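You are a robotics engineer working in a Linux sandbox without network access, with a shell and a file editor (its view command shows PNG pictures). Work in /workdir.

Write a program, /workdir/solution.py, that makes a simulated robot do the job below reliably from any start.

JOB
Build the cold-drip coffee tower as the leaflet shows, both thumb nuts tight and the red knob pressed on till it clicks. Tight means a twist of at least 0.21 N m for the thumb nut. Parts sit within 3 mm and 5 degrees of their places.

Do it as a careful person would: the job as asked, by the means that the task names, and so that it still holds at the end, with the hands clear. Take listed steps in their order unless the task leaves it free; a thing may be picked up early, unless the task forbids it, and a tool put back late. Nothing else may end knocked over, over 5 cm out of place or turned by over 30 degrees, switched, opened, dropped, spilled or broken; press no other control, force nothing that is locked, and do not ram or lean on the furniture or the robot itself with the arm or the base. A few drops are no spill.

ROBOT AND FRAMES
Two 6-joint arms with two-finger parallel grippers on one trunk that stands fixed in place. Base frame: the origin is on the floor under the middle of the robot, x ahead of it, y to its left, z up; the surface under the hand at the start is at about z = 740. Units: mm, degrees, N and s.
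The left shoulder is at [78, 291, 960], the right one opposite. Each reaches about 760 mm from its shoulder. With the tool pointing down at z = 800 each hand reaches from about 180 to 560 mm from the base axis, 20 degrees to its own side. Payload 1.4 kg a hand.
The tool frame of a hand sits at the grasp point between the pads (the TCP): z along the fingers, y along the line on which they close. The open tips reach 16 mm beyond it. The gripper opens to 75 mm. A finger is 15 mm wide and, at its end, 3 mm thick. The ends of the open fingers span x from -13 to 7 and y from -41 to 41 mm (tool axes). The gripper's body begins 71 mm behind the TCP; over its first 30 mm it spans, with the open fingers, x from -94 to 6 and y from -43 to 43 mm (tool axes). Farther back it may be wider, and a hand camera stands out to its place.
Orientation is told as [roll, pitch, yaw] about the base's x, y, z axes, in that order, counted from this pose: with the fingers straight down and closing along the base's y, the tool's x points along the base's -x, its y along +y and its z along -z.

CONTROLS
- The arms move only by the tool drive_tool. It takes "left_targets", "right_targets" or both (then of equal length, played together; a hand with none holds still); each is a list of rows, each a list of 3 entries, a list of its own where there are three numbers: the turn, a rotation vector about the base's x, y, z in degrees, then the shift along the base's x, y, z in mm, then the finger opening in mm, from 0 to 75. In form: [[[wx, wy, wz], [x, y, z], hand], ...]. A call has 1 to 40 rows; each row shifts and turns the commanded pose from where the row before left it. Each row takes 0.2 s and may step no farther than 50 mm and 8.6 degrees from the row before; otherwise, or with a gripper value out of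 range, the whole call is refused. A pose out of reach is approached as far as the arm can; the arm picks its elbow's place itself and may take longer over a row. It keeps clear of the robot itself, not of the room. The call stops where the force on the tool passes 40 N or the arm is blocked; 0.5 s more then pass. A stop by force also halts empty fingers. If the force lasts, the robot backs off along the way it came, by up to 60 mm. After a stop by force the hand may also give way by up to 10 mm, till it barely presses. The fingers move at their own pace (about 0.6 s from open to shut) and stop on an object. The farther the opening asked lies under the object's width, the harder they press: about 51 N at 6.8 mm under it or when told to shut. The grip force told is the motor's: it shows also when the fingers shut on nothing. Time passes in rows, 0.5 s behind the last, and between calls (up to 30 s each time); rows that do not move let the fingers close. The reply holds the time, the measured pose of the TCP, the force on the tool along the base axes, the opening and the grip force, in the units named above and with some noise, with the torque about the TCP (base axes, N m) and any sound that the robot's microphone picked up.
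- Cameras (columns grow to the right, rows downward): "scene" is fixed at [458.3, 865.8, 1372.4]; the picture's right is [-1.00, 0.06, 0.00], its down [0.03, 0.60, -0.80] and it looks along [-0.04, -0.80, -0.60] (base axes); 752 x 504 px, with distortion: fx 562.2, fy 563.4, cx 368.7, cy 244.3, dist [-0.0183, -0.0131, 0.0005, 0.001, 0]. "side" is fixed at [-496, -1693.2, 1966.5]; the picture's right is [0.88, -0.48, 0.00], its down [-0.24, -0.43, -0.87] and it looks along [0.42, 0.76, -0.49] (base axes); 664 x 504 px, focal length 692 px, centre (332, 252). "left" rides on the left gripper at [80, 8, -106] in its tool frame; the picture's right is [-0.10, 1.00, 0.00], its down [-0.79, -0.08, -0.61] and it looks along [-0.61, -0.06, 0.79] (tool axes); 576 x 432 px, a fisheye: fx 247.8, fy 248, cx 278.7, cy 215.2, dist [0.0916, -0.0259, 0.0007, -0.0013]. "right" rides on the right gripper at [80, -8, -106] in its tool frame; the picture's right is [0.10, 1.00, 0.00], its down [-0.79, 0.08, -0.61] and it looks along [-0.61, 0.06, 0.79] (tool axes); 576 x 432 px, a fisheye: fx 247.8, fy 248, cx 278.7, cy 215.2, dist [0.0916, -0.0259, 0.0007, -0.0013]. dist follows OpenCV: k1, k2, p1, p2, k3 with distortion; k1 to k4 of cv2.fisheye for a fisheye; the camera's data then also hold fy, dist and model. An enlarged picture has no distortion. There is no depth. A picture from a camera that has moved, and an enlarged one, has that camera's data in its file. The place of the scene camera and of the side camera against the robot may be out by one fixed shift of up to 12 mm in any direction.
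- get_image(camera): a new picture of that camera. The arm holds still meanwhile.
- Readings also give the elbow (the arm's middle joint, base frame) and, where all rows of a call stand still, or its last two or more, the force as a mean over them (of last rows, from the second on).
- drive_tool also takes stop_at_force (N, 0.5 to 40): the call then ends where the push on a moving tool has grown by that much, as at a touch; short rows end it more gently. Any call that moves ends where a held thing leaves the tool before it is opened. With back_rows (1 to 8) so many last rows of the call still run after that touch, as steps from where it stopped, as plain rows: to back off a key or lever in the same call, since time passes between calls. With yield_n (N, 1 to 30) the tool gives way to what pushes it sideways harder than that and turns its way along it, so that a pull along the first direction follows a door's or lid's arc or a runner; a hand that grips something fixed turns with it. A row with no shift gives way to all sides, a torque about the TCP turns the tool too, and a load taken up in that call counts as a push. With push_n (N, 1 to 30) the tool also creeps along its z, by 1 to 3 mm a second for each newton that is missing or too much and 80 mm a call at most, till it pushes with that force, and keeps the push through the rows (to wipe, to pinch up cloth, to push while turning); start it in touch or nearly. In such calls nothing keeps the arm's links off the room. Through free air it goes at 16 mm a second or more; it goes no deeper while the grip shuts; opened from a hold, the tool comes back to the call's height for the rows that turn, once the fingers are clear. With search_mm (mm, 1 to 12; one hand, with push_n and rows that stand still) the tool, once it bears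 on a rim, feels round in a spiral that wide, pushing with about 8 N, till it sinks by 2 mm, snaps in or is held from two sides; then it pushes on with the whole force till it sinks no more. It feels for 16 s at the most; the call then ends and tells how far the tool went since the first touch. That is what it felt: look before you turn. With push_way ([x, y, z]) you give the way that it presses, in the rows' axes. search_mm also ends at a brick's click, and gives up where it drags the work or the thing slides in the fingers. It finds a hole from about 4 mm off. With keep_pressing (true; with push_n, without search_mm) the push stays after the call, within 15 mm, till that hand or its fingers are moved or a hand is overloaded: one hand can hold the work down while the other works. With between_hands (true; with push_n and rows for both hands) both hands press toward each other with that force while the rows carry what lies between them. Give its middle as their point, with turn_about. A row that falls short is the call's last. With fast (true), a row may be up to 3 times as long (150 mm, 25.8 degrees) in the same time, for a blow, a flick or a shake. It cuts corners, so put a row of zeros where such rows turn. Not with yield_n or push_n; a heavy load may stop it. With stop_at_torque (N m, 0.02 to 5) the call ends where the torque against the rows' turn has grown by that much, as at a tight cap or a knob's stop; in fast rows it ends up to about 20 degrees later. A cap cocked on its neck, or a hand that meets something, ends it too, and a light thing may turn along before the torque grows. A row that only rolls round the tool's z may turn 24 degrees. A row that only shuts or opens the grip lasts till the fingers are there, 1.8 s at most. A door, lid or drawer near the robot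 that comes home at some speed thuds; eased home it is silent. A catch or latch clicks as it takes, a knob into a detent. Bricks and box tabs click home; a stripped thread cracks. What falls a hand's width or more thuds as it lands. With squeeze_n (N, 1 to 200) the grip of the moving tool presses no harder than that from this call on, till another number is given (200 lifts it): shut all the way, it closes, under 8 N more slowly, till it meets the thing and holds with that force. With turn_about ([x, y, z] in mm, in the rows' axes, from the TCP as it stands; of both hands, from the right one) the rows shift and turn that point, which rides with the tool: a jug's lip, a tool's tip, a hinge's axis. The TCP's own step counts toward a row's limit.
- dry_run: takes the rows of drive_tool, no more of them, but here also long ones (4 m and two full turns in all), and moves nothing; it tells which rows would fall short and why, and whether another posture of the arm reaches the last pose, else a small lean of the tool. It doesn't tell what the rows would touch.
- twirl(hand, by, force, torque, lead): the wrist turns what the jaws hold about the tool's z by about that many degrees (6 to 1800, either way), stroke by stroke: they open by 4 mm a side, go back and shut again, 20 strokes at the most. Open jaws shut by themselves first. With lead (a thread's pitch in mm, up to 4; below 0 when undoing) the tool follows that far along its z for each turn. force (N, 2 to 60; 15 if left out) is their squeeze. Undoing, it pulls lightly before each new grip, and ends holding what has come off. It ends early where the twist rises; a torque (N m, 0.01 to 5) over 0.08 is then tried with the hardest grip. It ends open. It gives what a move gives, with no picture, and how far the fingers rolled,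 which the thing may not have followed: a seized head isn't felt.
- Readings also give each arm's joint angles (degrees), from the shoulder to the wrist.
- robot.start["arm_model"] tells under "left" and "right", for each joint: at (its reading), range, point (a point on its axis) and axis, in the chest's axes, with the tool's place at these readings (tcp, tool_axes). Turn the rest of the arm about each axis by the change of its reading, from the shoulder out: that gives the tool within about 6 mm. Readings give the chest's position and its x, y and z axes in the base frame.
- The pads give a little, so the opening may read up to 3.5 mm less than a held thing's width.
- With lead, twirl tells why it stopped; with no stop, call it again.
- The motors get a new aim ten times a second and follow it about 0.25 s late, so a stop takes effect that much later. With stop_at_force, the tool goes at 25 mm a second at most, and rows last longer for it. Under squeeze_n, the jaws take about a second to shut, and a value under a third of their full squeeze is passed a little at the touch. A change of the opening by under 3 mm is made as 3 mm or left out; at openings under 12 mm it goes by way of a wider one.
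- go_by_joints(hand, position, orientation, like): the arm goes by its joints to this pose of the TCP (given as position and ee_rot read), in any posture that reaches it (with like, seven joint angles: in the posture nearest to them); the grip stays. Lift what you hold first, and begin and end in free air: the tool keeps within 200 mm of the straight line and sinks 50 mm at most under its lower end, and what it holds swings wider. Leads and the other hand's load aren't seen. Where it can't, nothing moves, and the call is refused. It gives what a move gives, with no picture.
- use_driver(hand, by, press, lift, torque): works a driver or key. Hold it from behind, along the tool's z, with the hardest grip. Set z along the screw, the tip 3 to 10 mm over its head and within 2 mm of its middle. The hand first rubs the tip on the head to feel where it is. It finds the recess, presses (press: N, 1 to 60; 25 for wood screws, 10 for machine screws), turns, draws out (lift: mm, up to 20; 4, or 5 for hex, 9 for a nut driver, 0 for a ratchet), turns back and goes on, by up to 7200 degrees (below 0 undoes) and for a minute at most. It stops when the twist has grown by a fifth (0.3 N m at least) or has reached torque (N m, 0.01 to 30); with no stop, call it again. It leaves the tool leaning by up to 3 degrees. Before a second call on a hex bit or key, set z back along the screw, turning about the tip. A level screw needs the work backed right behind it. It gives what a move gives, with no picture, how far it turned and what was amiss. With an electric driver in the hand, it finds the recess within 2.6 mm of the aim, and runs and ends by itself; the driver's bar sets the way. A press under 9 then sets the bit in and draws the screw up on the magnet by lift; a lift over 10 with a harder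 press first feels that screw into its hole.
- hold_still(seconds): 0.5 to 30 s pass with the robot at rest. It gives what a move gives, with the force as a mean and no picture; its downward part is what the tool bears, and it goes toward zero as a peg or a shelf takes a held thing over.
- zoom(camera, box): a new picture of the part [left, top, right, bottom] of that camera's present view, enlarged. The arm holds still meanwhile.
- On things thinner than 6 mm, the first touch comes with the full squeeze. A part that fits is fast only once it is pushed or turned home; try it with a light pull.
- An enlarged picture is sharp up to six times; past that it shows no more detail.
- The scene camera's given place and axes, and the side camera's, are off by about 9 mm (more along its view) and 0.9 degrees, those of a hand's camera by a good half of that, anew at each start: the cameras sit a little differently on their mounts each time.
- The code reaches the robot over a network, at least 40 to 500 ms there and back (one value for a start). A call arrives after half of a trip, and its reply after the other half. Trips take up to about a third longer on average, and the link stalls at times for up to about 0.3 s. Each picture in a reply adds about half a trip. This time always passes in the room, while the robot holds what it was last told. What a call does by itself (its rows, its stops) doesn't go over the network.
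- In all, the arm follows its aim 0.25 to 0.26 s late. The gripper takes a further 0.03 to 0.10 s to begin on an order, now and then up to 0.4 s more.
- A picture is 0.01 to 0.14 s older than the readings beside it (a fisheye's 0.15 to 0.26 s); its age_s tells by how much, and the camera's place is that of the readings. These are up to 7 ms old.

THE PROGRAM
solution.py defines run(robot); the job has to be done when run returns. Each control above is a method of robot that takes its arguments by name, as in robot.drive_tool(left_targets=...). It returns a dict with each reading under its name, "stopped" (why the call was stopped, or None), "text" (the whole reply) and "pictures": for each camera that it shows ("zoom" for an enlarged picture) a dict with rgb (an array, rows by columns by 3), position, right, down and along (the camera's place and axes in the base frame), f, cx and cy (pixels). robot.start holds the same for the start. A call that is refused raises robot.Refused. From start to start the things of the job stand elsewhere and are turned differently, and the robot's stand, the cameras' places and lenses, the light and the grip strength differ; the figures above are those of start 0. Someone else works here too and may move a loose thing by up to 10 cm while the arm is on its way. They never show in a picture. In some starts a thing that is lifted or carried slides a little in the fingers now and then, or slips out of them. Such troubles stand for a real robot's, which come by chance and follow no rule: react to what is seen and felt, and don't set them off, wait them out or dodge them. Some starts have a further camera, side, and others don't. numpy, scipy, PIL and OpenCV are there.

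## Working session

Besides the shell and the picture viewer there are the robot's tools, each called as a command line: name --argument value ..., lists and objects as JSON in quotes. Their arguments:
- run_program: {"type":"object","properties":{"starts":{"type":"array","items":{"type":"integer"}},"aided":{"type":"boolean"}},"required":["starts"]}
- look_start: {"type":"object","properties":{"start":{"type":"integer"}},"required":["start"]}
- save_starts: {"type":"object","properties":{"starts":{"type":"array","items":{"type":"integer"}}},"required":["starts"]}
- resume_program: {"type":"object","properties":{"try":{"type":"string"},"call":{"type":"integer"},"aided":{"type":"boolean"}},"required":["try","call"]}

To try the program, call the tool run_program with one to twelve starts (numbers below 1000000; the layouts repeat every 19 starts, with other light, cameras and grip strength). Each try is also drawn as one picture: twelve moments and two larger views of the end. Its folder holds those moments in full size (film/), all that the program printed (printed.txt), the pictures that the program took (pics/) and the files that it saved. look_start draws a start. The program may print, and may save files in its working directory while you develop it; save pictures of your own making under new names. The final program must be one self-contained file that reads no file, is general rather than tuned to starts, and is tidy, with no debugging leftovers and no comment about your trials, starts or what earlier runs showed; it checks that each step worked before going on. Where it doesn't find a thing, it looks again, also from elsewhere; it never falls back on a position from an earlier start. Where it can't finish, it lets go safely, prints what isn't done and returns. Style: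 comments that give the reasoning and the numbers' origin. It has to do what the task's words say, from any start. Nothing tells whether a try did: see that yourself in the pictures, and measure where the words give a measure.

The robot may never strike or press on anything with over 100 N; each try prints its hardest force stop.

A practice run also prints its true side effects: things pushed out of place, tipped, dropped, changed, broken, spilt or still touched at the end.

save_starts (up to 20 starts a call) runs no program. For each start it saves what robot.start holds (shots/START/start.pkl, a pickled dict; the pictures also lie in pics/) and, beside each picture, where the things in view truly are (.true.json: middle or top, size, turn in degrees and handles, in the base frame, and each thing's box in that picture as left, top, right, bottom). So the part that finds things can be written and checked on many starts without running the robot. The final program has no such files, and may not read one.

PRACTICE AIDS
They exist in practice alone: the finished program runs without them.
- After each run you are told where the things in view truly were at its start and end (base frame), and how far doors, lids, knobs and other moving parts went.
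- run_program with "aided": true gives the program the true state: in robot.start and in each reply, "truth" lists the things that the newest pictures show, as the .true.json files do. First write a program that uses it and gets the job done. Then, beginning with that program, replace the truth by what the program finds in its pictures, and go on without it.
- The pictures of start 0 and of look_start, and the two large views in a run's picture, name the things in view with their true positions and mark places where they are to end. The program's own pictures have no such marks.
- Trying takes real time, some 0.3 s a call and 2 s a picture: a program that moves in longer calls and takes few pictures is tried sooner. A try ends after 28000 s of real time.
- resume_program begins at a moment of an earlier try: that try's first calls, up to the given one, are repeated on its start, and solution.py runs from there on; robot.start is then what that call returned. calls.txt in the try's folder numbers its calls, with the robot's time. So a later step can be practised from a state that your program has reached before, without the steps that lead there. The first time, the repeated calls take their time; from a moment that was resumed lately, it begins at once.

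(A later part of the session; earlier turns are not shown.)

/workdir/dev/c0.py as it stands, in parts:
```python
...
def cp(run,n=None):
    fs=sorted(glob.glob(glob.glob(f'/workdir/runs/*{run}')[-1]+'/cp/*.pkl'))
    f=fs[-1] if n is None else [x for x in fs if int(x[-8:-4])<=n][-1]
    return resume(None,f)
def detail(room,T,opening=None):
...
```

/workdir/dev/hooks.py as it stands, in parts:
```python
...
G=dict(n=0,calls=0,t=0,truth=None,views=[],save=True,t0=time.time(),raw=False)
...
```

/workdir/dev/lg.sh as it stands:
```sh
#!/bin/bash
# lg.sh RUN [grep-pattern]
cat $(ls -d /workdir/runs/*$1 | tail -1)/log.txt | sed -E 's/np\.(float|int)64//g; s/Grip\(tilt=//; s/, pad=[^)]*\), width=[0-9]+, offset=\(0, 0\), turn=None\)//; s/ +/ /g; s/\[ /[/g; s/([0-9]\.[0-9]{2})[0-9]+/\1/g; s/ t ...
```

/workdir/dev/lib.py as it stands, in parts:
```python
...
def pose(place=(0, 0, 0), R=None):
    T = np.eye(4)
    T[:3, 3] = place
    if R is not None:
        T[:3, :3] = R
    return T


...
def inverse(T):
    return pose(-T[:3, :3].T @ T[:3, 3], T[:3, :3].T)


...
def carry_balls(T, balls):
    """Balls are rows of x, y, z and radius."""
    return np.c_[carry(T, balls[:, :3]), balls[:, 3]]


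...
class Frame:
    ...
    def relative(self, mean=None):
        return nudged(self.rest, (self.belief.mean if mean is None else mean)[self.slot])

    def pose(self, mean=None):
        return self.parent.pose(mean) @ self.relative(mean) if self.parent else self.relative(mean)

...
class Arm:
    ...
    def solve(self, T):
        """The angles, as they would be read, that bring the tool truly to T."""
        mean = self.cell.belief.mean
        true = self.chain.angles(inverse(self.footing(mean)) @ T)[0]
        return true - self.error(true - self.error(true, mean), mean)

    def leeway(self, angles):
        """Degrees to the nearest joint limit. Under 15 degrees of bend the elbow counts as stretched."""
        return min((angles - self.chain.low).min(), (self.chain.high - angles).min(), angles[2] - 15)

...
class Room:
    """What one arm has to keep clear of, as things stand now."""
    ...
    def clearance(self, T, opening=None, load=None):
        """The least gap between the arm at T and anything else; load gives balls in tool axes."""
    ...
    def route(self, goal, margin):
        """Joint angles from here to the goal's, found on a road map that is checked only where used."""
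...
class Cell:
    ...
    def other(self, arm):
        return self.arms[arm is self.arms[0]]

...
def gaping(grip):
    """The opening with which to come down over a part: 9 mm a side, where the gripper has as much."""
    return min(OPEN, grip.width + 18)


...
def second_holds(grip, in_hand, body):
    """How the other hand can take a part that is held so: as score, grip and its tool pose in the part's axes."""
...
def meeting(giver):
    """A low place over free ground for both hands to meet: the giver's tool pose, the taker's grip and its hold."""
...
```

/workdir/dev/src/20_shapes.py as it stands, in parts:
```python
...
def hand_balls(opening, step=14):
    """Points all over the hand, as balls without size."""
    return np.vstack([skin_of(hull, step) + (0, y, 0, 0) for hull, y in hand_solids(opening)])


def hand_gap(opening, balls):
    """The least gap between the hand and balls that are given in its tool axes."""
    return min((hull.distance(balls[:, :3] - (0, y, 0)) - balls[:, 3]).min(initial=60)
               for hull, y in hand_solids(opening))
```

```bash
cd /workdir; cp dev/sol_v1.py solution.py; for s in 205 206 207 208 209 210 76 77 78 79; do echo "== $s"; W=135 dev/lg.sh 048_start$s "TROUBLE|DONE|found|pick up" | sed -E 's/ base \[.*//'; done
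```

```text
== 205
[121 r341] found knob [149.79 80.19 752.37] 91 truth []
[139 r389] TROUBLE knob the knob is out of reach truth []
[139 r390] TROUBLE knob the knob is out of reach truth []
[139 r390] TROUBLE knob GIVEN UP truth []
== 206
[72 r151] found knob [300.47 3.01 751.67] 90 truth []
[72 r158] pick up knob 0 (5, tip=5.0, pad=(1.5, 0, 12), width=24, offset=(0, 0), turn=0), 14.00)
[118 r260] DONE knob [422.05 219.83 747. ] truth []
[141 r312] found lid [442.43 351.24 748.61] 0 truth [([441.0, 347.0, 748.0], -22.0, 0)]
[141 r312] DONE lid [442.43 351.24 748.61] truth [([441.0, 347.0, 748.0], -22.0, 0)]
[163 r355] found collar [394.38 -210.95 748.61] 180 truth [([393.0, -210.0, 748.0], 58.0, 180)]
[163 r452] pick up collar 0 (20, tip=1, 15)
[196 r528] DONE collar [504.16 219.96 748.5 ] truth [([503.0, 216.0, 748.0], -163.0, 0)]
[217 r567] found disc [256.73 -71.49 748.89] 179 truth [([257.0, -72.0, 748.0], 63.0, 180)]
[217 r616] pick up disc 0 (5, tip=1, -75)
[258 r706] DONE disc [423.38 -159.5 748.5 ] truth [([422.0, -159.0, 748.0], 102.0, 0)]
[280 r752] found nut 1 [475.93 -237.06 754.31] 90 truth [([475.0, -235.0, 754.0], 109.0, 90)]
[303 r786] pick up nut 1 0 (48, tip=7.0, pad=(1.5, 0, 12), width=28, offset=(0, 0), turn=0), 18.78)
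[338 r838] DONE nut 1 [343.87 218.57 747. ] truth [([343.0, 215.0, 747.0], 151.0, 0)]
== 207
[61 r139] found disc [506.38 113.1 748.57] 0 truth [([506.0, 108.0, 748.0], 33.0, 0)]
[61 r139] DONE disc [506.38 113.1 748.57] truth [([506.0, 108.0, 748.0], 33.0, 0)]
[80 r183] found collar [460.5 -385.33 748.53] 0 truth [([458.0, -387.0, 748.0], 43.0, 0)]
[80 r183] DONE collar [460.5 -385.33 748.53] truth [([458.0, -387.0, 748.0], 43.0, 0)]
[158 r618] TROUBLE carafe test limit truth [([431.0, 350.0, 768.0], 103.0, 90)]
[219 r867] TROUBLE carafe test limit truth [([431.0, 350.0, 768.0], 103.0, 90)]
[219 r867] TROUBLE carafe GIVEN UP truth [([431.0, 350.0, 768.0], 103.0, 90)]
[241 r900] found nut 1 [512.6 43.89 754.3 ] 89 truth [([512.0, 39.0, 754.0], 76.0, 90)]
[241 r904] pick up nut 1 0 (20, tip=7.0, pad=(1.5, 0, 12), width=28, offset=(0, 0), turn=0), -13.87)
[250 r916] TROUBLE nut 1 the hands find no way to pass the nut truth [([512.0, 38.0, 793.0], 76.0, 90)]
[251 r918] TROUBLE nut 1 the hands find no way to pass the nut truth [([512.0, 38.0, 793.0], 76.0, 90)]
[251 r918] TROUBLE nut 1 GIVEN UP truth [([512.0, 38.0, 793.0], 76.0, 90)]
== 208
[59 r310] found lid [482.39 -224.22 748.12] 179 truth [([485.0, -224.0, 748.0], -167.0, 180)]
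[59 r404] pick up lid 0 (20, tip=1, 15)
[101 r492] DONE lid [365.78 115.73 748.5 ] truth [([370.0, 113.0, 748.0], 62.0, 0)]
[121 r528] found mesh [361.17 -82.11 753.73] 0 truth [([364.0, -82.0, 754.0], 33.0, 0)]
[121 r528] DONE mesh [361.17 -82.11 753.73] truth [([364.0, -82.0, 754.0], 33.0, 0)]
[140 r582] found carafe [433.26 -138.86 767.81] 90 truth [([432.0, -138.0, 768.0], 37.0, 90)]
[140 r593] pick up carafe 0 (20, tip=21.1, pad=(1.5, 0, 12), width=56, offset=(0, 0), turn=0), -53.34)
[177 r665] DONE carafe [358.33 320.71 777. ] truth [([363.0, 317.0, 777.0], -83.0, 0)]
[197 r701] found collar [427.97 -125.89 748.64] 180 truth [([429.0, -126.0, 748.0], 151.0, 180)]
[197 r744] pick up collar 0 (42, tip=1, 30)
[232 r814] DONE collar [422.37 -161.86 748.5 ] truth [([425.0, -164.0, 748.0], 150.0, 0)]
[259 r870] found disc [325.91 -59.62 758.38] 28 truth [([329.0, -61.0, 758.0], 25.0, 28)]
[280 r900] DONE disc [300.64 -164.03 748.5 ] truth [([305.0, -166.0, 748.0], 43.0, 0)]
== 209
[61 r130] found mesh [511.51 84.43 753.79] 0 truth [([506.0, 78.0, 754.0], -19.0, 0)]
[61 r130] DONE mesh [511.51 84.43 753.79] truth [([506.0, 78.0, 754.0], -19.0, 0)]
[81 r171] found lid [445.06 -68.6 748.82] 180 truth [([437.0, -75.0, 748.0], -27.0, 180)]
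[81 r201] pick up lid 0 (20, tip=1, -75)
[126 r298] DONE lid [360.26 -180.92 748.51] truth [([353.0, -186.0, 748.0], 73.0, 0)]
[150 r344] found knob [306.89 231.55 752.52] 84 truth []
[150 r350] pick up knob 0 (5, tip=5.0, pad=(1.5, 0, 12), width=24, offset=(0, 0), turn=0), -45.29)
[188 r420] DONE knob [382.17 -98.82 747. ] truth []
[219 r476] found nut 1 [474.22 -148.99 747.66] 179 truth [([660.0, 437.0, 747.0], 158.0, 0)]
[219 r480] pick up nut 1 0 (-10, tip=1, -30)
[229 r492] TROUBLE nut 1 the fingers did not get round the nut truth [([660.0, 437.0, 747.0], 158.0, 0)]
[235 r507] found nut 1 [475.64 -145.3 747.42] 180 truth [([660.0, 437.0, 747.0], 158.0, 0)]
[240 r523] TROUBLE nut 1 the reservoir is not where it was truth [([660.0, 437.0, 747.0], 158.0, 0)]
[240 r523] TROUBLE nut 1 GIVEN UP truth [([660.0, 437.0, 747.0], 158.0, 0)]
== 210
[61 r350] found collar [533.93 114.4 748.59] 0 truth [([544.0, 121.0, 748.0], -28.0, 0)]
[61 r350] DONE collar [533.93 114.4 748.59] truth [([544.0, 121.0, 748.0], -28.0, 0)]
[71 r386] TROUBLE disc drop the disc slipped out of the fingers truth [([500.0, -347.0, 748.0], 35.0, 0)]
[77 r406] found disc [485.72 -356.96 748.53] 0 truth [([500.0, -347.0, 748.0], 35.0, 0)]
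[77 r406] DONE disc [485.72 -356.96 748.53] truth [([500.0, -347.0, 748.0], 35.0, 0)]
[97 r473] found carafe [415.81 50.18 767.93] 90 truth [([427.0, 56.0, 768.0], -120.0, 91)]
[112 r505] TROUBLE carafe the carafe slipped out of the fingers truth [([596.0, -82.0, 768.0], 88.0, 90)]
[118 r533] found carafe [585.67 -91.79 768.12] 91 truth [([596.0, -82.0, 768.0], 88.0, 90)]
[118 r544] pick up carafe 0 (42, tip=21.1, pad=(1.5, 0, 12), width=56, offset=(0, 0), turn=0), -3.18)
[156 r629] DONE carafe [397.33 80.96 777. ] truth [([410.0, 87.0, 777.0], 138.0, 0)]
[161 r637] TROUBLE knob drop the knob is not where it was truth []
[168 r649] found knob [425.74 -362.02 747.03] 0 truth []
[168 r649] DONE knob [425.74 -362.02 747.03] truth []
[190 r699] found nut 1 [467.29 -197.93 748.04] 180 truth [([479.0, -193.0, 750.0], -168.0, 180)]
[190 r729] pick up nut 1 0 (20, tip=1, -60)
[203 r749] TROUBLE nut 1 the nut slipped out of the fingers truth [([469.0, -187.0, 747.0], 10.0, 0)]
[209 r762] found nut 1 [456.78 -194.17 747.03] 0 truth [([469.0, -187.0, 747.0], 10.0, 0)]
[209 r762] DONE nut 1 [456.78 -194.17 747.03] truth [([469.0, -187.0, 747.0], 10.0, 0)]
== 76
[59 r253] found shelf 1 [485.9 288.96 746.07] 0 truth [([484.0, 280.0, 746.0], -85.0, 0), ([212.0, 304.0, 746.0], 80.0, 0)]
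[59 r253] DONE shelf 1 [485.9 288.96 746.07] truth [([484.0, 280.0, 746.0], -85.0, 0), ([212.0, 304.0, 746.0], 80.0, 0)]
[78 r318] found cup [495.01 173.27 768.8 ] 88 truth [([490.0, 166.0, 768.0], -67.0, 88)]
[78 r320] pick up cup 18 (20, tip=21.4, pad=(1.5, 0, 12), width=56, offset=(0, 0), turn=0), 30.59)
[120 r394] DONE cup [379.01 -220.18 773. ] truth [([373.0, -226.0, 773.0], 107.0, 0)]
[139 r438] found knob [283.93 -101.21 752.46] 85 truth []
[139 r447] pick up knob 0 (5, tip=5.0, pad=(1.5, 0, 12), width=24, offset=(0, 0), turn=0), -39.11)
[177 r519] DONE knob [399.78 199.18 747. ] truth []
[195 r560] found collar [489.97 18.84 748.58] 0 truth [([486.0, 11.0, 748.0], -50.0, 0)]
[195 r560] DONE collar [489.97 18.84 748.58] truth [([486.0, 11.0, 748.0], -50.0, 0)]
[215 r595] found short 2 [406.87 270.66 748.42] 91 truth [([404.0, 263.0, 748.0], -136.0, 90), ([628.0, 173.0, 785.0], -67.0, 0)] base 
[215 r610] pick up short 2 0 (-10, tip=2.00, pad=(1.5, 0, 12), width=18, offset=(0, 0), turn=0), -46.44)
[252 r688] DONE short 2 [423.23 -77.58 775. ] truth [([418.0, -84.0, 775.0], -124.0, 0), ([628.0, 173.0, 785.0], -67.0, 0)]
== 77
[64 r192] found knob [363.65 110.42 753.42] 84 truth []
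[64 r208] pick up knob 0 (-22, tip=5.0, pad=(1.5, 0, 12), width=24, offset=(0, 0), turn=0), -134.58)
[102 r289] DONE knob [480.91 -38.41 747. ] truth []
[123 r344] found long 1 [333.21 17.25 764.91] 108 truth [([688.0, 201.0, 800.0], -106.0, 0), ([343.0, 22.0, 764.0], 169.0, 71)]
[123 r357] pick up long 1 0 (-22, tip=2.00, pad=(1.5, 0, 12), width=18, offset=(0, 0), turn=0), -112.69)
[163 r453] DONE long 1 [458.01 -80.54 790. ] truth [([688.0, 201.0, 800.0], -106.0, 0), ([472.0, -77.0, 790.0], -179.0, 180)]
[186 r493] found long 2 [609.4 134.57 756.9 ] 81 truth [([619.0, 139.0, 756.0], -123.0, 81), ([472.0, -77.0, 790.0], -179.0, 180)] base
[186 r497] pick up long 2 0 (32, tip=2.00, pad=(1.5, 0, 12), width=18, offset=(0, 0), turn=0), -13.29)
[222 r565] DONE long 2 [457.41 -141.82 790. ] truth [([472.0, -136.0, 790.0], 172.0, 0), ([472.0, -77.0, 790.0], -179.0, 180)]
[246 r638] found reservoir [521.52 -11.23 772.15] 58 truth [([535.0, -9.0, 772.0], -52.0, 57)]
[266 r672] DONE reservoir [284.08 57.88 779. ] truth [([299.0, 62.0, 779.0], 81.0, 0)]
[289 r711] found short 1 [415.15 271.44 749.46] 90 truth [([659.0, 106.0, 785.0], -114.0, 0), ([426.0, 274.0, 748.0], 8.0, 90)]
[310 r741] DONE short 1 [424.38 198.85 775. ] truth [([659.0, 106.0, 785.0], -114.0, 0), ([432.0, 203.0, 775.0], -172.0, 0)]
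== 78
[63 r313] found lid [306.61 9.34 748.67] 180 truth [([303.0, 4.0, 748.0], 97.0, 180)]
[63 r396] pick up lid 0 (20, tip=1, 60)
[102 r481] DONE lid [524.87 77.7 748.5 ] truth [([520.0, 72.0, 748.0], -158.0, 0)]
[113 r494] TROUBLE nut 1 drop the nut slipped out of the fingers truth [([564.0, 162.0, 747.0], -121.0, 0)]
[119 r505] found nut 1 [568.03 168.03 747.02] 0 truth [([564.0, 162.0, 747.0], -121.0, 0)]
[119 r505] DONE nut 1 [568.03 168.03 747.02] truth [([564.0, 162.0, 747.0], -121.0, 0)]
[142 r569] found cup [311.51 -44.71 767.82] 90 truth [([307.0, -49.0, 769.0], -61.0, 90)]
[142 r580] pick up cup 0 (5, tip=21.4, pad=(1.5, 0, 12), width=56, offset=(0, 0), turn=0), 31.44)
[157 r632] TROUBLE cup the left arm finds no way truth [([479.0, -250.0, 881.0], 95.0, 60)]
[158 r639] TROUBLE cup the hands find no way to pass the cup truth [([479.0, -250.0, 880.0], 95.0, 60)]
[158 r639] TROUBLE cup GIVEN UP truth [([479.0, -250.0, 880.0], 95.0, 60)]
== 79
[63 r466] found lid [339.62 19.62 748.53] 0 truth [([333.0, 17.0, 748.0], -1.0, 0)]
[63 r466] DONE lid [339.62 19.62 748.53] truth [([333.0, 17.0, 748.0], -1.0, 0)]
[85 r502] found short 1 [490.41 302.39 749.1 ] 89 truth [([548.0, 244.0, 785.0], -85.0, 0), ([486.0, 297.0, 748.0], 36.0, 90)]
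[85 r508] pick up short 1 0 (42, tip=2.00, pad=(1.5, 0, 12), width=18, offset=(0, 0), turn=0), -53.61)
[123 r585] DONE short 1 [463.61 -138.84 775. ] truth [([548.0, 244.0, 785.0], -85.0, 0), ([459.0, -139.0, 775.0], 158.0, 0)]
[145 r636] found cup [277.83 147.56 768.93] 69 truth [([272.0, 146.0, 768.0], 121.0, 68)]
[145 r645] pick up cup 0 (-10, tip=26.77, pad=(1.5, 0, 12), width=56, offset=(0, 0), turn=0), -21.79)
[187 r720] DONE cup [318.76 -100.47 773. ] truth [([317.0, -100.0, 773.0], -1.0, 0)]
[209 r751] found long 2 [498.96 362.8 749.32] 91 truth [([495.0, 357.0, 748.0], 163.0, 90), ([543.0, 294.0, 800.0], -85.0, 0)]
[209 r759] pick up long 2 0 (5, tip=2.00, pad=(1.5, 0, 12), width=18, offset=(0, 0), turn=0), 72.92)
[249 r827] DONE long 2 [380.65 -99.91 790. ] truth [([375.0, -101.0, 790.0], 53.0, 0), ([545.0, 294.0, 800.0], -85.0, 0)]
[268 r858] found knob [377.02 93.43 752.23] 84 truth []
[268 r863] pick up knob 0 (42, tip=5.0, pad=(1.5, 0, 12), width=24, offset=(0, 0), turn=0), -80.44)
[310 r913] DONE knob [401.23 -162.59 747. ] truth []
```

```bash
cd /workdir; W=200 dev/lg.sh 048_start78 . | tail -32; echo; W=200 dev/lg.sh 048_start207 . | tail -16; echo;  W=200 dev/lg.sh 048_start209 . | grep -v examine | tail -50
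```

```text
[142 r571] option 0 0 left 32 -148.55 4.5 8.0
[142 r572] option 0 0 left -10 31.44 3.1 8.0
[142 r573] option 0 0 right -10 31.44 1.3 8.0
[142 r574] option 0 0.25 left -10 31.44 10.7 8.0
[142 r574] option 0 0.25 right 5 31.44 7.4 7.9
[142 r575] option 0 0.25 left 5 31.44 6.2 7.9
[142 r575] option 0 0.25 left 20 -148.55 4.5 4.2
[142 r575] option 0 0.25 left 32 -148.55 3.6 7.4
[142 r576] option 0 0.25 right -10 31.44 2.9 8.0
[142 r576] option 0 0.25 left 42 -148.55 2.5 8.0
[142 r577] option 0 -0.25 right 5 31.44 12.1 8.0
[142 r578] option 0 -0.25 left 5 31.44 11.0 8.0
[142 r579] option 0 -0.25 left 20 -148.55 4.4 7.6
[142 r580] option 0 -0.25 left 32 -148.55 3.4 8.0
[142 r580] pick up cup 0 (5, tip=21.4, pad=(1.5, 0, 12), width=56, offset=(0, 0), turn=0), 31.44)
[145 r588] v 60 R cup ok q0.91 s0.6 n415 d[-0.4 1.3 -0.5] [0.2 -0. 0.1]
[147 r590] v 61 R cup ok q0.90 s0.6 n454 d[-0. 0.7 0.4] [0.1 -0.1 -0.1]
[149 r592] take miss [0.83 0.11 -7.32]
[150 r592] take miss [-1.82 -1.03 0.44]
[151 r593] take miss [0.39 -0.53 0.67]
[152 r595] closed 56.1 [-0.11 -0.66 -0.66 -0.22 -0.89 0.27]
[154 r598] v 62 R cup ok q0.92 s0.2 n434 d[-0.6 -0. 0.2] [-0. 0.2 -0. ]
[154 r616] meeting [473.26 -249.83 897.01] [-9.51 36.07 71.94 67.48 -34.66 34.34] 20, tip=44 [-59.88 56.99 70.76 -31.71 -37.14 -59.81]
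[156 r631] v 63 R cup ok q0.69 s3.9 n433 d[17.9 0.7 0.6] [0.6 -15.3 -0. ]
[156 r631] v 63 R cup ok q0.68 s2.0 n433 d[18. 0.7 0.5] [0.6 -15.3 -0. ]
[156 r631] v 63 R cup ok q0.88 s0.3 n439 d[0.5 0. 0.5] [0. -0.6 -0.1]
[157 r632] TROUBLE cup the left arm finds no way truth [([479.0, -250.0, 881.0], 95.0, 60)] base [([395.0, 35.0, 852.0], -51.0, 0)]
[157 r632] CP cup
[158 r633] v 64 R cup ok q0.88 s0.2 n458 d[-0. 0. 0.] [-0. -0. -0.]
[158 r639] TROUBLE cup the hands find no way to pass the cup truth [([479.0, -250.0, 880.0], 95.0, 60)] base [([395.0, 35.0, 852.0], -51.0, 0)]
[158 r639] TROUBLE cup GIVEN UP truth [([479.0, -250.0, 880.0], 95.0, 60)] base [([395.0, 35.0, 852.0], -51.0, 0)]
[158 r639] USAGE cpu 117 MB 331

[241 r900] v 106 L nut 1 ok q0.92 s0.6 n203 d[0.6 -0.8 0.1] [0.2 -0.1 -0.2]
[241 r900] found nut 1 [512.6 43.89 754.3 ] 89 truth [([512.0, 39.0, 754.0], 76.0, 90)] base [([437.0, -130.0, 852.0], -90.0, 0)]
[241 r904] option 0 -0.25 left 20 -13.87 10.0 1.7
[241 r904] pick up nut 1 0 (20, tip=7.0, pad=(1.5, 0, 12), width=28, offset=(0, 0), turn=0), -13.87)
[244 r909] v 107 L nut 1 ok q0.98 s0.4 n175 d[-0.4 0.2 0.4] [0.1 0.1 0.1]
[246 r911] v 108 L nut 1 ok q0.99 s0.7 n175 d[0.3 0.4 0.7] [-0.1 -0. -0. ]
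[246 r911] take miss [0.43 -1.19 -8.5 ]
[247 r912] take miss [0.22 -0. 0.48]
[248 r913] closed 26.9 [-0.36 0.05 -0.39 -0.15 -0.68 -0.29]
[250 r915] v 109 L nut 1 ok q0.99 s0.2 n134 d[-0.4 -0. 0.3] [-0. 0.1 -0. ]
[250 r916] TROUBLE nut 1 the hands find no way to pass the nut truth [([512.0, 38.0, 793.0], 76.0, 90)] base [([437.0, -130.0, 852.0], -90.0, 0)]
[250 r916] CP nut 1
[251 r917] v 110 L nut 1 ok q0.98 s0.1 n135 d[-0. -0. 0.] [-0. -0.1 -0. ]
[251 r918] TROUBLE nut 1 the hands find no way to pass the nut truth [([512.0, 38.0, 793.0], 76.0, 90)] base [([437.0, -130.0, 852.0], -90.0, 0)]
[251 r918] TROUBLE nut 1 GIVEN UP truth [([512.0, 38.0, 793.0], 76.0, 90)] base [([437.0, -130.0, 852.0], -90.0, 0)]
[251 r918] USAGE cpu 289 MB 332

[156 r358] v 60 L knob ok q0.98 s1.0 n190 d[-0.1 0.9 -0.2] [0.1 -0.1 -0.1]
[157 r359] take miss [0.56 -0.33 -7.45]
[158 r360] take miss [1.39 0.47 1.02]
[159 r360] take miss [0.69 0.07 0.71]
[160 r362] closed 21.3 [-0.41 0.53 -0.73 -0.63 -1.03 -0.11]
[162 r365] v 61 L knob ok q0.97 s0.4 n157 d[-0. -0.1 1. ] [0.1 0. 0. ]
[162 r370] meeting [383.65 191.67 864.14] [-1.4 26.76 94.64 55.68 36.48 -15.43] 42, tip=3 [67.97 41.65 94.82 -14.47 22. -106.18]
[164 r376] v 62 L knob ok q0.98 s0.2 n159 d[-0.1 0. 0.1] [0. 0.1 0. ]
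[168 r387] v 63 R knob ok q0.99 s0.9 n133 d[-0.7 -1.8 0.6] [0.1 0.6 -0.1]
[170 r391] v 64 R knob ok q0.97 s1.7 n125 d[-0. 0.8 -2.5] [0.3 0.2 0.1]
[172 r393] take miss [4.45 4.27 -3.34]
[173 r394] take miss [0.96 0.2 -1.67]
[174 r395] take miss [0.63 0.64 -0.16]
[175 r396] closed 22.6 [0.1 -0.27 0.86 -0.18 0.03 -0.09]
[178 r400] v 65 R knob ok q1.00 s0.7 n121 d[0.1 0.8 1.1] [0.1 -0.2 -0. ]
[181 r413] v 66 R knob ok q0.96 s0.4 n119 d[0. 0.1 0.1] [-0.1 -0.1 -0. ]
[185 r417] set down at [383. -98.13 739.61] 0.50
[188 r420] v 67 R knob ok q0.94 s0.8 n184 d[-0.2 1.1 0.7] [-0. -0. -0.]
[188 r420] DONE knob [382.17 -98.82 747. ] truth [] base [([381.0, 41.0, 852.0], -92.0, 0)]
[188 r420] STALE [('reservoir', 70)] [('water reservoir', 90)]
[191 r424] v 68 L nut 1 ok q0.98 s0.9 n175 d[-0.8 2.3 1. ] [0.1 -0.1 -0.3]
[194 r427] v 69 L nut 1 ok q1.00 s0.8 n175 d[-1.1 -0.6 -0.4] [0. 0.1 0. ]
[195 r428] take miss [-0.42 -0.96 -7.66]
[196 r429] take miss [1.26 0.28 0.4 ]
[197 r429] take miss [-2.03 0.13 -0.92]
[199 r431] closed 26.9 [-1.77 -0.81 -0.46 0.24 -0.68 -0.19]
[203 r448] dropping nut 1 [354.03 -275.24 909.99] 100.72 245.35
[205 r450] CP nut 1
[206 r456] SOUND heard thud
[211 r463] sighting nut 1 [443.68 -185.43 754. ] 90 0.19
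[215 r470] sighting nut 1 [476.68 -173.43 754. ] 90 0.15
[219 r476] v 74 R nut 1 ok q0.94 s2.8 n235 d[0.4 9.2 -2.1] [0.2 -0.2 0.1]
[219 r476] v 75 R nut 1 ok q0.86 s0.9 n220 d[-2.2 -0.2 -0.4] [-0.1 -0.3 -0.3]
[219 r476] found nut 1 [474.22 -148.99 747.66] 179 truth [([660.0, 437.0, 747.0], 158.0, 0)] base [([381.0, 41.0, 852.0], -92.0, 0)]
[219 r478] option 0 0 right -10 -30 1.1 7.8
[219 r480] pick up nut 1 0 (-10, tip=1, -30)
[222 r485] v 76 R nut 1 ok q0.94 s1.2 n266 d[0.8 3.4 -1.3] [-0.2 0.1 0. ]
[224 r487] v 77 R nut 1 ok q0.97 s2.8 n265 d[-0.7 -3.2 0.2] [0. 0.1 0.5]
[229 r492] TROUBLE nut 1 the fingers did not get round the nut truth [([660.0, 437.0, 747.0], 158.0, 0)] base [([381.0, 41.0, 852.0], -92.0, 0)]
[229 r492] CP nut 1
[231 r496] sighting nut 1 [475.56 -161.79 754. ] 90 0.33
[235 r507] v 79 R nut 1 ok q0.94 s0.5 n177 d[1.2 -0. -0.6] [0. -0.2 0. ]
[235 r507] v 80 R nut 1 ok q0.89 s0.9 n220 d[0.2 -1.9 0.4] [0. -0. 0.1]
[235 r507] found nut 1 [475.64 -145.3 747.42] 180 truth [([660.0, 437.0, 747.0], 158.0, 0)] base [([381.0, 41.0, 852.0], -92.0, 0)]
[235 r514] relocate reservoir [449.46 -134.43] [400. -260.] 0.0 25.63 right (25, tip=52, 30, 15)
[238 r522] v 81 R reservoir BAD q0.14 s2.6 n289 d[2.5 -9. -0.4] [-0.3 -0. -0.2]
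[238 r522] v 81 R reservoir BAD q0.12 s5.3 n289 d[55.7 -8.8 1. ] [0. -0.2 -0.1]
[240 r523] TROUBLE nut 1 the reservoir is not where it was truth [([660.0, 437.0, 747.0], 158.0, 0)] base [([381.0, 41.0, 852.0], -92.0, 0)]
[240 r523] TROUBLE nut 1 GIVEN UP truth [([660.0, 437.0, 747.0], 158.0, 0)] base [([381.0, 41.0, 852.0], -92.0, 0)]
[240 r523] USAGE cpu 87 MB 331
```

View /workdir/runs/048_start209/film.png

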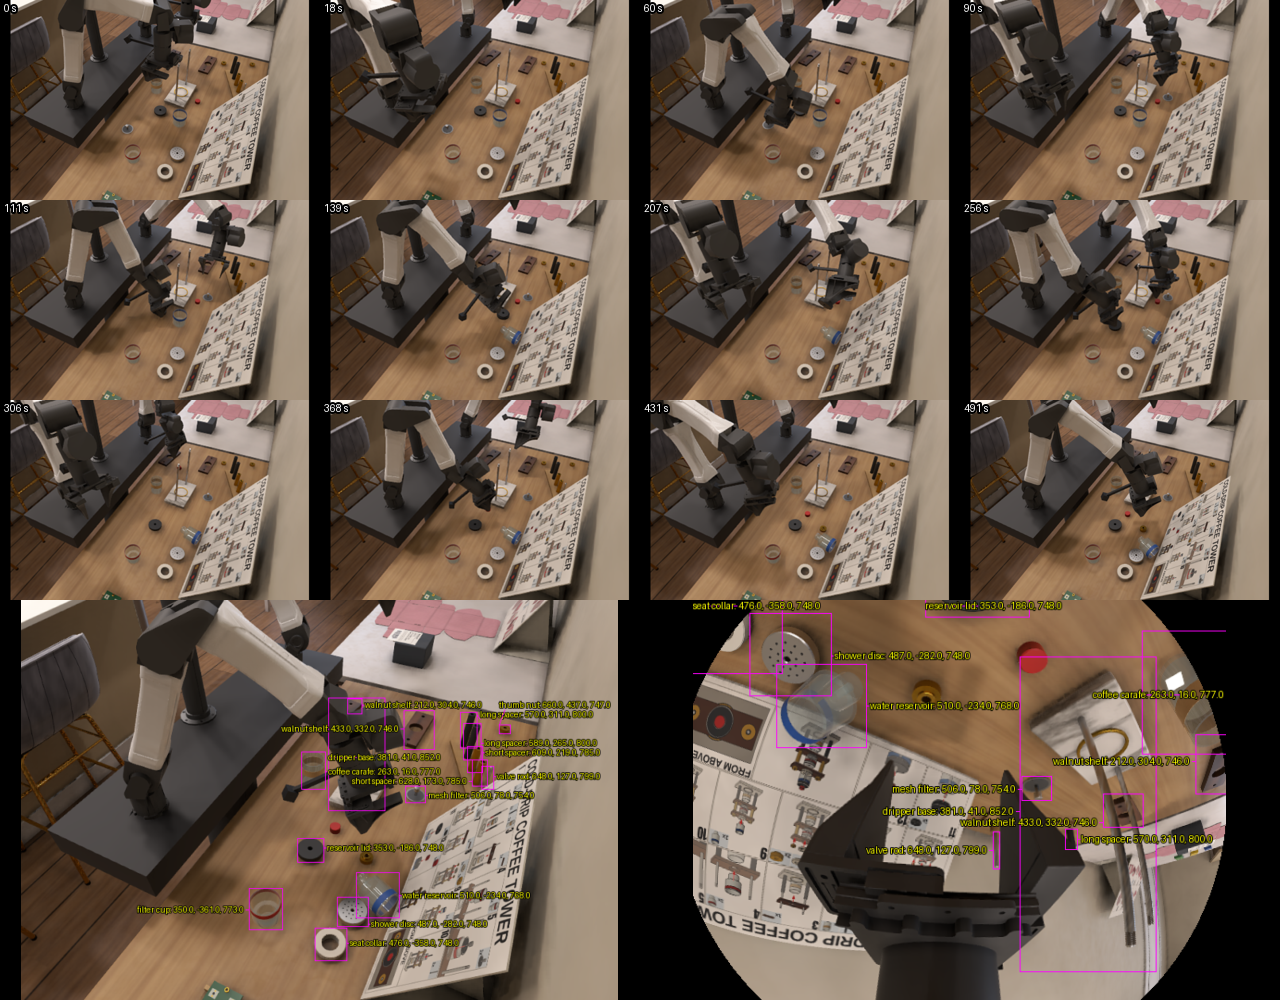

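```bash
cd /workdir; W=200 dev/lg.sh 048_start209 . | grep -v -E "examine|option" | awk -F'[][ ]' '$2>=62 && $2<=112' | head -70; sed -n 80,100p runs/048_start209/calls.txt | cut -c1-200; ls runs/048_start209/film
```

```text
[64 r136] v 40 R lid ok q0.89 s0.6 n517 d[0.6 1.2 0.2] [-0.1 -0.1 0. ]
[67 r138] v 41 R lid ok q0.90 s0.2 n496 d[-0.1 -0.1 0. ] [-0. 0. -0.]
[67 r138] take miss [0.17 -1.16 -7.77]
[68 r139] take miss [-1.33 0.38 -0.06]
[69 r140] take miss [-0.01 0.19 0.6 ]
[70 r141] closed 54.7 [-0.38 0.17 -0.47 -0.32 -0.82 -0.37]
[72 r145] dropping lid [334.39 -154.12 954.01] 60.24 108.72
[73 r147] SOUND heard thud
[74 r148] CP lid
[77 r157] sighting lid [445.29 -69.82 757. ] 180 0.47
[81 r171] v 43 R lid ok q0.82 s0.3 n381 d[0. -0.6 -0.3] [0.7 0.1 0. ]
[81 r171] v 44 R lid ok q0.84 s1.0 n346 d[0.3 1. -0.4] [-0.5 -0.3 -0.3]
[81 r171] found lid [445.06 -68.6 748.82] 180 truth [([437.0, -75.0, 748.0], -27.0, 180)] base [([381.0, 41.0, 852.0], -92.0, 0)]
[81 r201] pick up lid 0 (20, tip=1, -75)
[85 r220] v 45 L lid ok q0.86 s0.6 n388 d[2.2 -1.5 -0.1] [0.1 0.1 0.2]
[90 r225] v 46 L lid ok q0.80 s2.0 n385 d[-1.7 1.3 0.3] [0. -0. -0.]
[93 r227] take miss [-1.64 2.31 -8.61]
[94 r228] take miss [1.13 -0.71 0.46]
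[95 r229] take miss [-0.08 0.41 -0.72]
[96 r230] closed 53.5 [0.64 0.02 0.53 -0.21 -0.4 -0.05]
[98 r234] v 47 L lid ok q0.87 s1.0 n377 d[0.4 0.5 0.6] [-1.4 0.3 -0. ]
[98 r246] meeting [481.66 -172.55 937.42] [-37.07 53.99 51.83 15.34 37.64 -69.4 ] 42, tip=8.5 [-9. 42.04 82.76 64.29 -69.05 83.39]
[100 r257] v 48 L lid ok q0.88 s0.3 n386 d[-0.1 -0.4 0.4] [-0.1 -0. -0. ]
[104 r265] v 49 R lid ok q0.92 s0.9 n443 d[2.1 -0.2 -1.5] [0.6 -0.2 0.3]
[108 r271] v 50 R lid ok q0.92 s0.5 n429 d[-0.4 -0.4 0. ] [0.2 -0.1 0.1]
[111 r274] take miss [0.56 7.2 -3.06]
[112 r275] take miss [-0.67 0.48 0.35]
80 143.7 s drive_tool
81 143.8 s zoom
82 170.2 s drive_tool
83 179.2 s drive_tool
84 180.3 s drive_tool
85 180.4 s zoom
86 181.7 s drive_tool
87 182.8 s drive_tool
88 184.0 s drive_tool
89 186.2 s drive_tool
90 186.3 s zoom
91 187.5 s drive_tool
92 188.7 s drive_tool
93 189.8 s drive_tool
94 191.6 s drive_tool
95 192.7 s drive_tool
96 194.7 s drive_tool
97 196.6 s drive_tool
98 196.7 s zoom
99 207.0 s drive_tool
100 207.1 s zoom
00_0s.png
01_18s.png
02_60s.png
03_90s.png
04_111s.png
05_139s.png
06_207s.png
07_256s.png
08_306s.png
09_368s.png
10_431s.png
11_491s.png
```

```bash
cd /workdir/dev; ls ../runs/048_start78/cp | tail -5; cat c0.py | head -40; grep -n "def resume" -A25 hooks.py; sed -n 1,34p src/60_room.py; sed -n 80,175p src/60_room.py
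```

```text
0132.pkl
0135.seek
0137.seek
0142.examine
0157.pkl
import sys,glob; sys.path.insert(0,'/workdir/dev')
from hooks import *
G['save']=False
def cp(run,n=None):
    fs=sorted(glob.glob(glob.glob(f'/workdir/runs/*{run}')[-1]+'/cp/*.pkl'))
    f=fs[-1] if n is None else [x for x in fs if int(x[-8:-4])<=n][-1]
    return resume(None,f)
def detail(room,T,opening=None):
    arm=room.arm; out={}
    for b in arm.cell.things():
        r=Room(arm,[x for x in arm.cell.things() if x is not b],alone=True); r.hulls=[]; c=r.clearance(T,opening)
        if c<30: out[b.name]=round(float(c),1)
    r=Room(arm,arm.cell.things()); r.hulls=[]; out['other']=round(float(r.clearance(T,opening)),1)
    for i,h in enumerate(arm.cell.fixtures):
        r=Room(arm,arm.cell.things(),alone=True); r.hulls=[h]; c=r.clearance(T,opening)
        if c<30: out[f'fix{i}']=round(float(c),1)
    return out
def upgrade(cell):
    if not hasattr(cell,'chance'): cell.chance=np.random.default_rng(0)
    for b in cell.bodies.values():
        if not hasattr(b,'lost'):
            b.lost=b.rest is None
            if b.lost: b.rest=upright(450,0)
    return cell
98:def resume(robot,path):
99-    cell,tag,extra,G['calls'],G['n']=pickle.load(open(path,'rb')); cell.robot=robot; G['cell']=cell
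100-    for b in cell.bodies.values(): b.shape=SHAPES[b.kind]
101-    return cell,tag,extra
102-def dev_steps(cell,names,tries=1):
103-    import traceback
104-    for name in names:
105-        for i in range(tries):
106-            checkpoint(cell,name)
107-            try:
108-                if name=='base':
109-                    if not at_site(cell): move_base(cell)
110-                else: mount(cell,name)
111-                log('DONE',name,cell.bodies[name].middle(),'truth',tinfo(name.split()[0]),'base',tinfo('base')); break
112-            except Trouble as e:
113-                log('TROUBLE',name,e)
114-                if i==tries-1 or any(a.held for a in cell.arms): checkpoint(cell,'trouble'); return
115-
116-def dev_run(robot,raw=False,cpfile=None,steps=None):
117-    """the real run(), with truth in the log"""
118-    robot=Wrap(robot); G['verbose']=0; G['raw']=raw
119-    _log=log
120-    def lg(*a):
121-        if a and a[0] in('DONE','SLIP','TROUBLE','found'):
122-            k=str(a[1]).split()[0]; a=a+('truth',tinfo(k),'base',tinfo('base'))
123-            G['verbose']=1
# ---------------------------------------------------------------------------
# Keeping clear. The controller guards only the robot itself, so every move is
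# checked against the things on the table.
# ---------------------------------------------------------------------------

class Room:
    """What one arm has to keep clear of, as things stand now."""

    def __init__(self, arm, ignore=(), alone=False):
        self.arm, cell = arm, arm.cell
        self.hulls = cell.fixtures
        things = [body for body in cell.things() if body not in ignore and body.parent is not arm]
        balls = [body.balls() for body in things] + [np.array([(0, 0, 0, 0)])]
        if not alone:
            balls.append(cell.other(arm).balls())
        self.balls = np.vstack(balls)

    def clearance(self, T, opening=None, load=None):
        """The least gap between the arm at T and anything else; load gives balls in tool axes."""
        opening = self.arm.opening if opening is None else opening
        links = self.arm.chain.balls(self.arm.chain.angles(T)[0])
        near = carry_balls(inverse(T), np.vstack([self.balls, links[:4]]))
        near = near[np.linalg.norm(near[:, :3] - (0, 0, -50), axis=1) < 220 + near[:, 3]]
        gaps = [hand_gap(opening, near), ball_gap(links[2:], self.balls)]
        own = hand_balls(opening)
        if load is not None:
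            gaps.append(ball_gap(load, near))
            own = np.vstack([own, load])
        own = np.vstack([carry_balls(T, own), links[5:]])
        gaps += [(hull.distance(own[:, :3]) - own[:, 3]).min() for hull in self.hulls]
        return min(*gaps, (own[:, 2] - own[:, 3]).min() - TABLE)

    def rate(self, poses, opening=None, load=None):
        """The least clearance over these poses, or minus infinity if the arm cannot reach one."""
                    if not checked[i, j]:
                        break
                else:
                    return [nodes[i] for i in way]
        return None


def ball_gap(these, those):
    return (cdist(these[:, :3], those[:, :3]) - these[:, 3:] - those[:, 3]).min(initial=60)


# ---------------------------------------------------------------------------
# The robot as a whole
# ---------------------------------------------------------------------------

class Cell:
    """The robot with its cameras, and what is known of the things round it."""

    def __init__(self, robot):
        self.robot, self.belief = robot, Belief()
        self.arms = [Arm(self, "left"), Arm(self, "right")]
        self.bounds = self.site = None
        self.sounds, self.chance = [], np.random.default_rng(0)
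        self.bodies = {name: Body(self.belief, name) for name in ("leaflet", "rack", "base", *STEPS)}
        # The robot's platform, mast and arm columns, with most of the 20 mm that its controller keeps from them.
        self.fixtures = [Hull(rectangle(-120, 177, -450, 450, 760, 870)), Hull(rectangle(-100, 0, -50, 50, 850, 1600))]
        self.fixtures += [Hull(np.vstack([ring(65, z) for z in (850, 1020)]) + (60, y, 0)) for y in (-300, 300)]

    def other(self, arm):
        return self.arms[arm is self.arms[0]]

    def things(self):
        """The bodies whose place is known."""
        return [body for body in self.bodies.values() if not body.lost]

    def rename(self, body, name):
        """Swap the names of two equal parts."""
        twin = self.bodies[name]
        twin.name, body.name = body.name, name
        self.bodies.update({twin.name: twin, name: body})

    def tower(self):
        """The base and the parts that are on it."""
        return [body for body in self.things() if body.root() is self.bodies["base"]]

    def on_top(self, points, margin=0):
        """Which points (x, y) lie on this job's part of the work top, by a margin."""
        near, foot, right, left = self.bounds
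        x, y = points[..., 0], points[..., 1]
        far = np.where(y > left - 520 + margin, foot + 195, foot)
        return np.min([x - near, far - x, y - right, left - y], axis=0) > margin

    def call(self, control, **arguments):
        try:
            reply = getattr(self.robot, control)(**arguments)
        except self.robot.Refused as refusal:
            raise Trouble(f"{control} was refused: {refusal}") from refusal
        self.sounds.append(str(reply.get("heard", "")))
        return reply

    def drive(self, paths, rest=2, **options):
        """Take arms along lists of read poses. The wrist needs two still rows to come to rest."""
        count = max(map(len, paths.values())) + rest
        for first in range(0, count, 40):
            steps = range(first, min(first + 40, count))
            targets = {arm.side + "_targets": arm.rows([path[min(i, len(path) - 1)] for i in steps])
                       for arm, path in paths.items()}
            reply = self.call("drive_tool", **targets, **options)
            for arm in self.arms:
                arm.note(reply)
            if reply["stopped"]:
                for arm in paths:
                    arm.trust()
                break
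        for arm in self.arms:
            if arm.held and not arm.holds():
                body, arm.held = arm.held, None
                log('SLIP', body.name, body.pose()[:3, 3], arm.width)
                body.lose()
                raise Trouble(f"the {body} slipped out of the fingers")
        return reply

    def travel(self, arm, T, margin=18):
        """Take the arm to T round everything in the way. Returns False if there is no such way.

        The tool trails its aim and cuts corners by about a third of a row, so rows are twice the margin.
        """
        route = Room(arm).route(arm.solve(T), margin)
        if route is None:
            return False
        arm.trust()
        path, last = [arm.aim], arm.chain.tool(route[-1])
        for a, b in itertools.pairwise(route):
            fine = [arm.chain.tool(angles) for angles in np.linspace(a, b, int(np.abs(b - a).max()) + 2)]
            for here, following in itertools.pairwise(fine):
                # Rows are short near both ends, where things are close and the tool must not swing out.
```

```bash
cd /workdir/dev; cat > /tmp/t.py <<'EOF'
from c0 import *
G['verbose']=0
cell,tag,_=cp('048_start78',157)
giver=[a for a in cell.arms if a.held][0]; taker=cell.other(giver); body=giver.held
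print(giver.side, giver.pose()[:3,3], taker.pose()[:3,3], cell.site[:3,3])
holds=second_holds(giver.grip,body.relative(),body)
print(len(holds),[(round(h[0],1),h[1].tilt) for h in holds])
for sc,grip,hold in holds:
    taking=body.pose()@hold; ang=taker.solve(taking@STANDOFF)
    if taker.leeway(ang)>0:
        room=Room(taker); taker.opening=gaping(grip)
        print(grip.tilt,ang.round(),round(taker.leeway(ang)),detail(room,taking@STANDOFF), [room.route(ang,m) is not None for m in (18,8)])
for k in range(3):
    try: print(meeting(giver)[0][:3,3])
    except Trouble as e: print(e)
EOF
PYTHONPATH=. timeout 500 python3 /tmp/t.py
```

```text
Traceback (most recent call last):
  File "/tmp/t.py", line 1, in <module>
    from c0 import *
  File "/workdir/dev/c0.py", line 2, in <module>
    from hooks import *
  File "/workdir/dev/hooks.py", line 2, in <module>
    import lib, pickle, os, time, json, builtins
  File "/workdir/dev/lib.py", line 9, in <module>
    import cv2
ModuleNotFoundError: No module named 'cv2'
```

```bash
cd /workdir/dev; PYTHONPATH=.:$PYTHONPATH timeout 500 python3 /tmp/t.py
```

```text
right [ 474.26 -250.77  899.52] [ 291.59  399.93 1041.57] [399.68  38.44 739.99]
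20 [(7.4, 20), (7.4, 20), (6.9, 5), (6.8, 35), (6.8, 35), (5.8, 35), (5.5, 5), (5.3, 35), (5.1, 20), (4.9, 45), (4.4, 45), (4.2, 45), (4.2, 20), (3.6, 5), (3.5, 5), (3.1, 35), (2.5, 45), (1.7, 35), (1.7, 20), (1.4, 5)]
20 [-59.  40.  67.  22.  -5. 106.] 12 {'other': -5.1} [False, False]
20 [-67.  47.  70.   1. -50. -71.] 38 {'other': -3.5} [False, False]
5 [-65.  45.  67.  13. -24.  89.] 29 {'other': -10.8} [False, False]
35 [-71.  61.  43.  29. -69. -99.] 19 {'other': -10.9} [False, False]
35 [-52.  42.  58.  35.  14. 111.] 7 {'other': -4.5} [False, False]
5 [-61.  41.  71.  10. -31. -72.] 46 {'other': -4.9} [False, False]
35 [-71.  57.  62. -10. -68. -64.] 20 {'other': -2.0} [False, False]
20 [-67.  48.  63.  15. -51. -92.] 26 {'other': -11.3} [False, False]
45 [-48.  48.  45.  48.  26. 116.] 2 {'cup': 29.4, 'other': -0.8} [False, False]
5 [-65.  45.  68.  14. -25. 103.] 15 {'other': -4.9} [False, False]
5 [-61.  41.  70.   9. -30. -56.] 55 {'other': -14.2} [False, False]
35 [-51.  38.  71.  18.  17.  98.] 20 {'other': 3.8} [True, True]
45 [-73.  69.  52. -32. -78. -46.] 10 {'cup': 29.4, 'disc': 29.5, 'other': 2.8, 'fix0': 0.2} [False, False]
35 [-70.  57.  71. -36. -61. -38.] 27 {'other': 5.4, 'fix0': 21.8} [True, True]
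20 [-58.  39.  73.  13.  -4.  93.] 25 {'other': -3.9} [False, False]
5 [-61.  40.  72.  11. -31. -87.] 31 {'other': -5.8} [False, False]
the hands find no way to pass the cup
the hands find no way to pass the cup
the hands find no way to pass the cup
```

```bash
cd /workdir/dev; cat > /tmp/t.py <<'EOF'
from c0 import *
G['verbose']=0
cell,tag,_=cp('048_start78',157)
giver=[a for a in cell.arms if a.held][0]; taker=cell.other(giver); body=giver.held
holds=second_holds(giver.grip,body.relative(),body)
for sc,grip,hold in holds:
    taking=body.pose()@hold; out=[]
    for d in (0,30,65,85,105,125):
        T=taking@pose((0,0,-d)); ang=taker.solve(T)
        room=Room(taker); taker.opening=gaping(grip)
        own=hand_gap(gaping(grip),carry_balls(inverse(T)@giver.pose(),hand_balls(giver.grip.width,6)))
        out.append((round(taker.leeway(ang)),round(room.clearance(T)),round(own)))
    print(round(sc,1),grip.tilt,out)
EOF
PYTHONPATH=.:$PYTHONPATH timeout 500 python3 /tmp/t.py; sed -n 186,207p src/20_shapes.py
```

```text
7.4 20 [(11, -12, 10), (11, -4, 10), (12, -5, 7), (12, 0, 12), (12, 9, 21), (12, 15, 27)]
7.4 20 [(40, -12, 11), (40, -6, 8), (38, -3, 9), (36, 2, 14), (35, 11, 23), (33, 13, 30)]
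6.9 5 [(27, -13, 8), (28, -4, 8), (29, -11, 1), (30, -4, 8), (30, 5, 17), (31, 15, 26)]
6.8 35 [(22, -13, 7), (21, -7, 8), (19, -11, 1), (14, -5, 7), (9, 0, 16), (3, -13, 25)]
6.8 35 [(8, -12, 8), (7, -8, 7), (7, -5, 7), (6, 4, 16), (6, 12, 24), (5, 21, 33)]
5.8 35 [(-5, -13, 6), (-5, -9, 8), (-6, -15, -3), (-6, -9, 3), (-6, 0, 12), (-6, 8, 20)]
5.5 5 [(39, -12, 6), (48, -5, 12), (46, -5, 7), (46, 1, 13), (45, 10, 22), (44, 16, 28)]
5.3 35 [(26, -12, 6), (23, -7, 7), (20, -2, 10), (18, 7, 19), (16, 16, 28), (14, 9, 37)]
5.1 20 [(31, -13, 6), (29, -6, 9), (26, -11, 1), (25, -7, 5), (23, 1, 13), (20, 8, 20)]
4.9 45 [(1, -13, 5), (-5, -7, 5), (-15, -10, 2), (-15, -1, 11), (-23, -6, 24), (-36, -12, 38)]
4.4 45 [(-15, -12, 4), (-15, -9, 5), (-10, -14, -2), (-11, -6, 6), (-11, 8, 18), (-12, 20, 32)]
4.2 45 [(4, -12, 4), (3, -9, 6), (2, -1, 11), (1, 9, 21), (0, 25, 37), (-1, 39, 51)]
4.2 20 [(-2, -11, 5), (-2, -7, 8), (-1, -13, -1), (-1, -11, 1), (-1, -2, 10), (-1, 5, 17)]
3.6 5 [(13, -12, 4), (13, -5, 12), (15, -5, 7), (15, -1, 11), (16, 8, 20), (17, 15, 27)]
3.5 5 [(37, -13, 6), (46, -8, 4), (55, -14, -2), (56, -7, 5), (55, 5, 15), (54, 14, 26)]
3.1 35 [(22, -12, 4), (21, -8, 4), (20, 4, 16), (20, 13, 25), (20, 23, 35), (19, 38, 50)]
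2.5 45 [(17, -13, 2), (14, -7, 4), (10, 0, 15), (8, -1, 27), (6, -3, 43), (4, -6, 58)]
1.7 35 [(33, -11, 2), (30, -7, 3), (27, 5, 17), (25, 14, 26), (22, 23, 41), (20, 19, 56)]
1.7 20 [(25, -12, 5), (25, -7, 2), (25, -4, 8), (25, 6, 17), (25, 15, 26), (26, 23, 35)]
1.4 5 [(33, -12, 2), (32, -6, 13), (31, -6, 4), (30, -4, 8), (29, 5, 15), (28, 9, 21)]


def hand_solids(opening, camera=True):
    """The hand's convex pieces, each with its shift along the tool's y."""
    return ([(hull, side * opening / 2) for side, hulls in FINGER_HULLS.items() for hull in hulls]
            + [(hull, 0) for hull in HOUSING + CAMERA_MOUNT * camera])


@functools.cache
def skin_of(hull, step):
    return np.pad(hull.skin(step), ((0, 0), (0, 1)))


def hand_balls(opening, step=14):
    """Points all over the hand, as balls without size."""
    return np.vstack([skin_of(hull, step) + (0, y, 0, 0) for hull, y in hand_solids(opening)])


def hand_gap(opening, balls):
    """The least gap between the hand and balls that are given in its tool axes."""
    return min((hull.distance(balls[:, :3] - (0, y, 0)) - balls[:, 3]).min(initial=60)
               for hull, y in hand_solids(opening))
```

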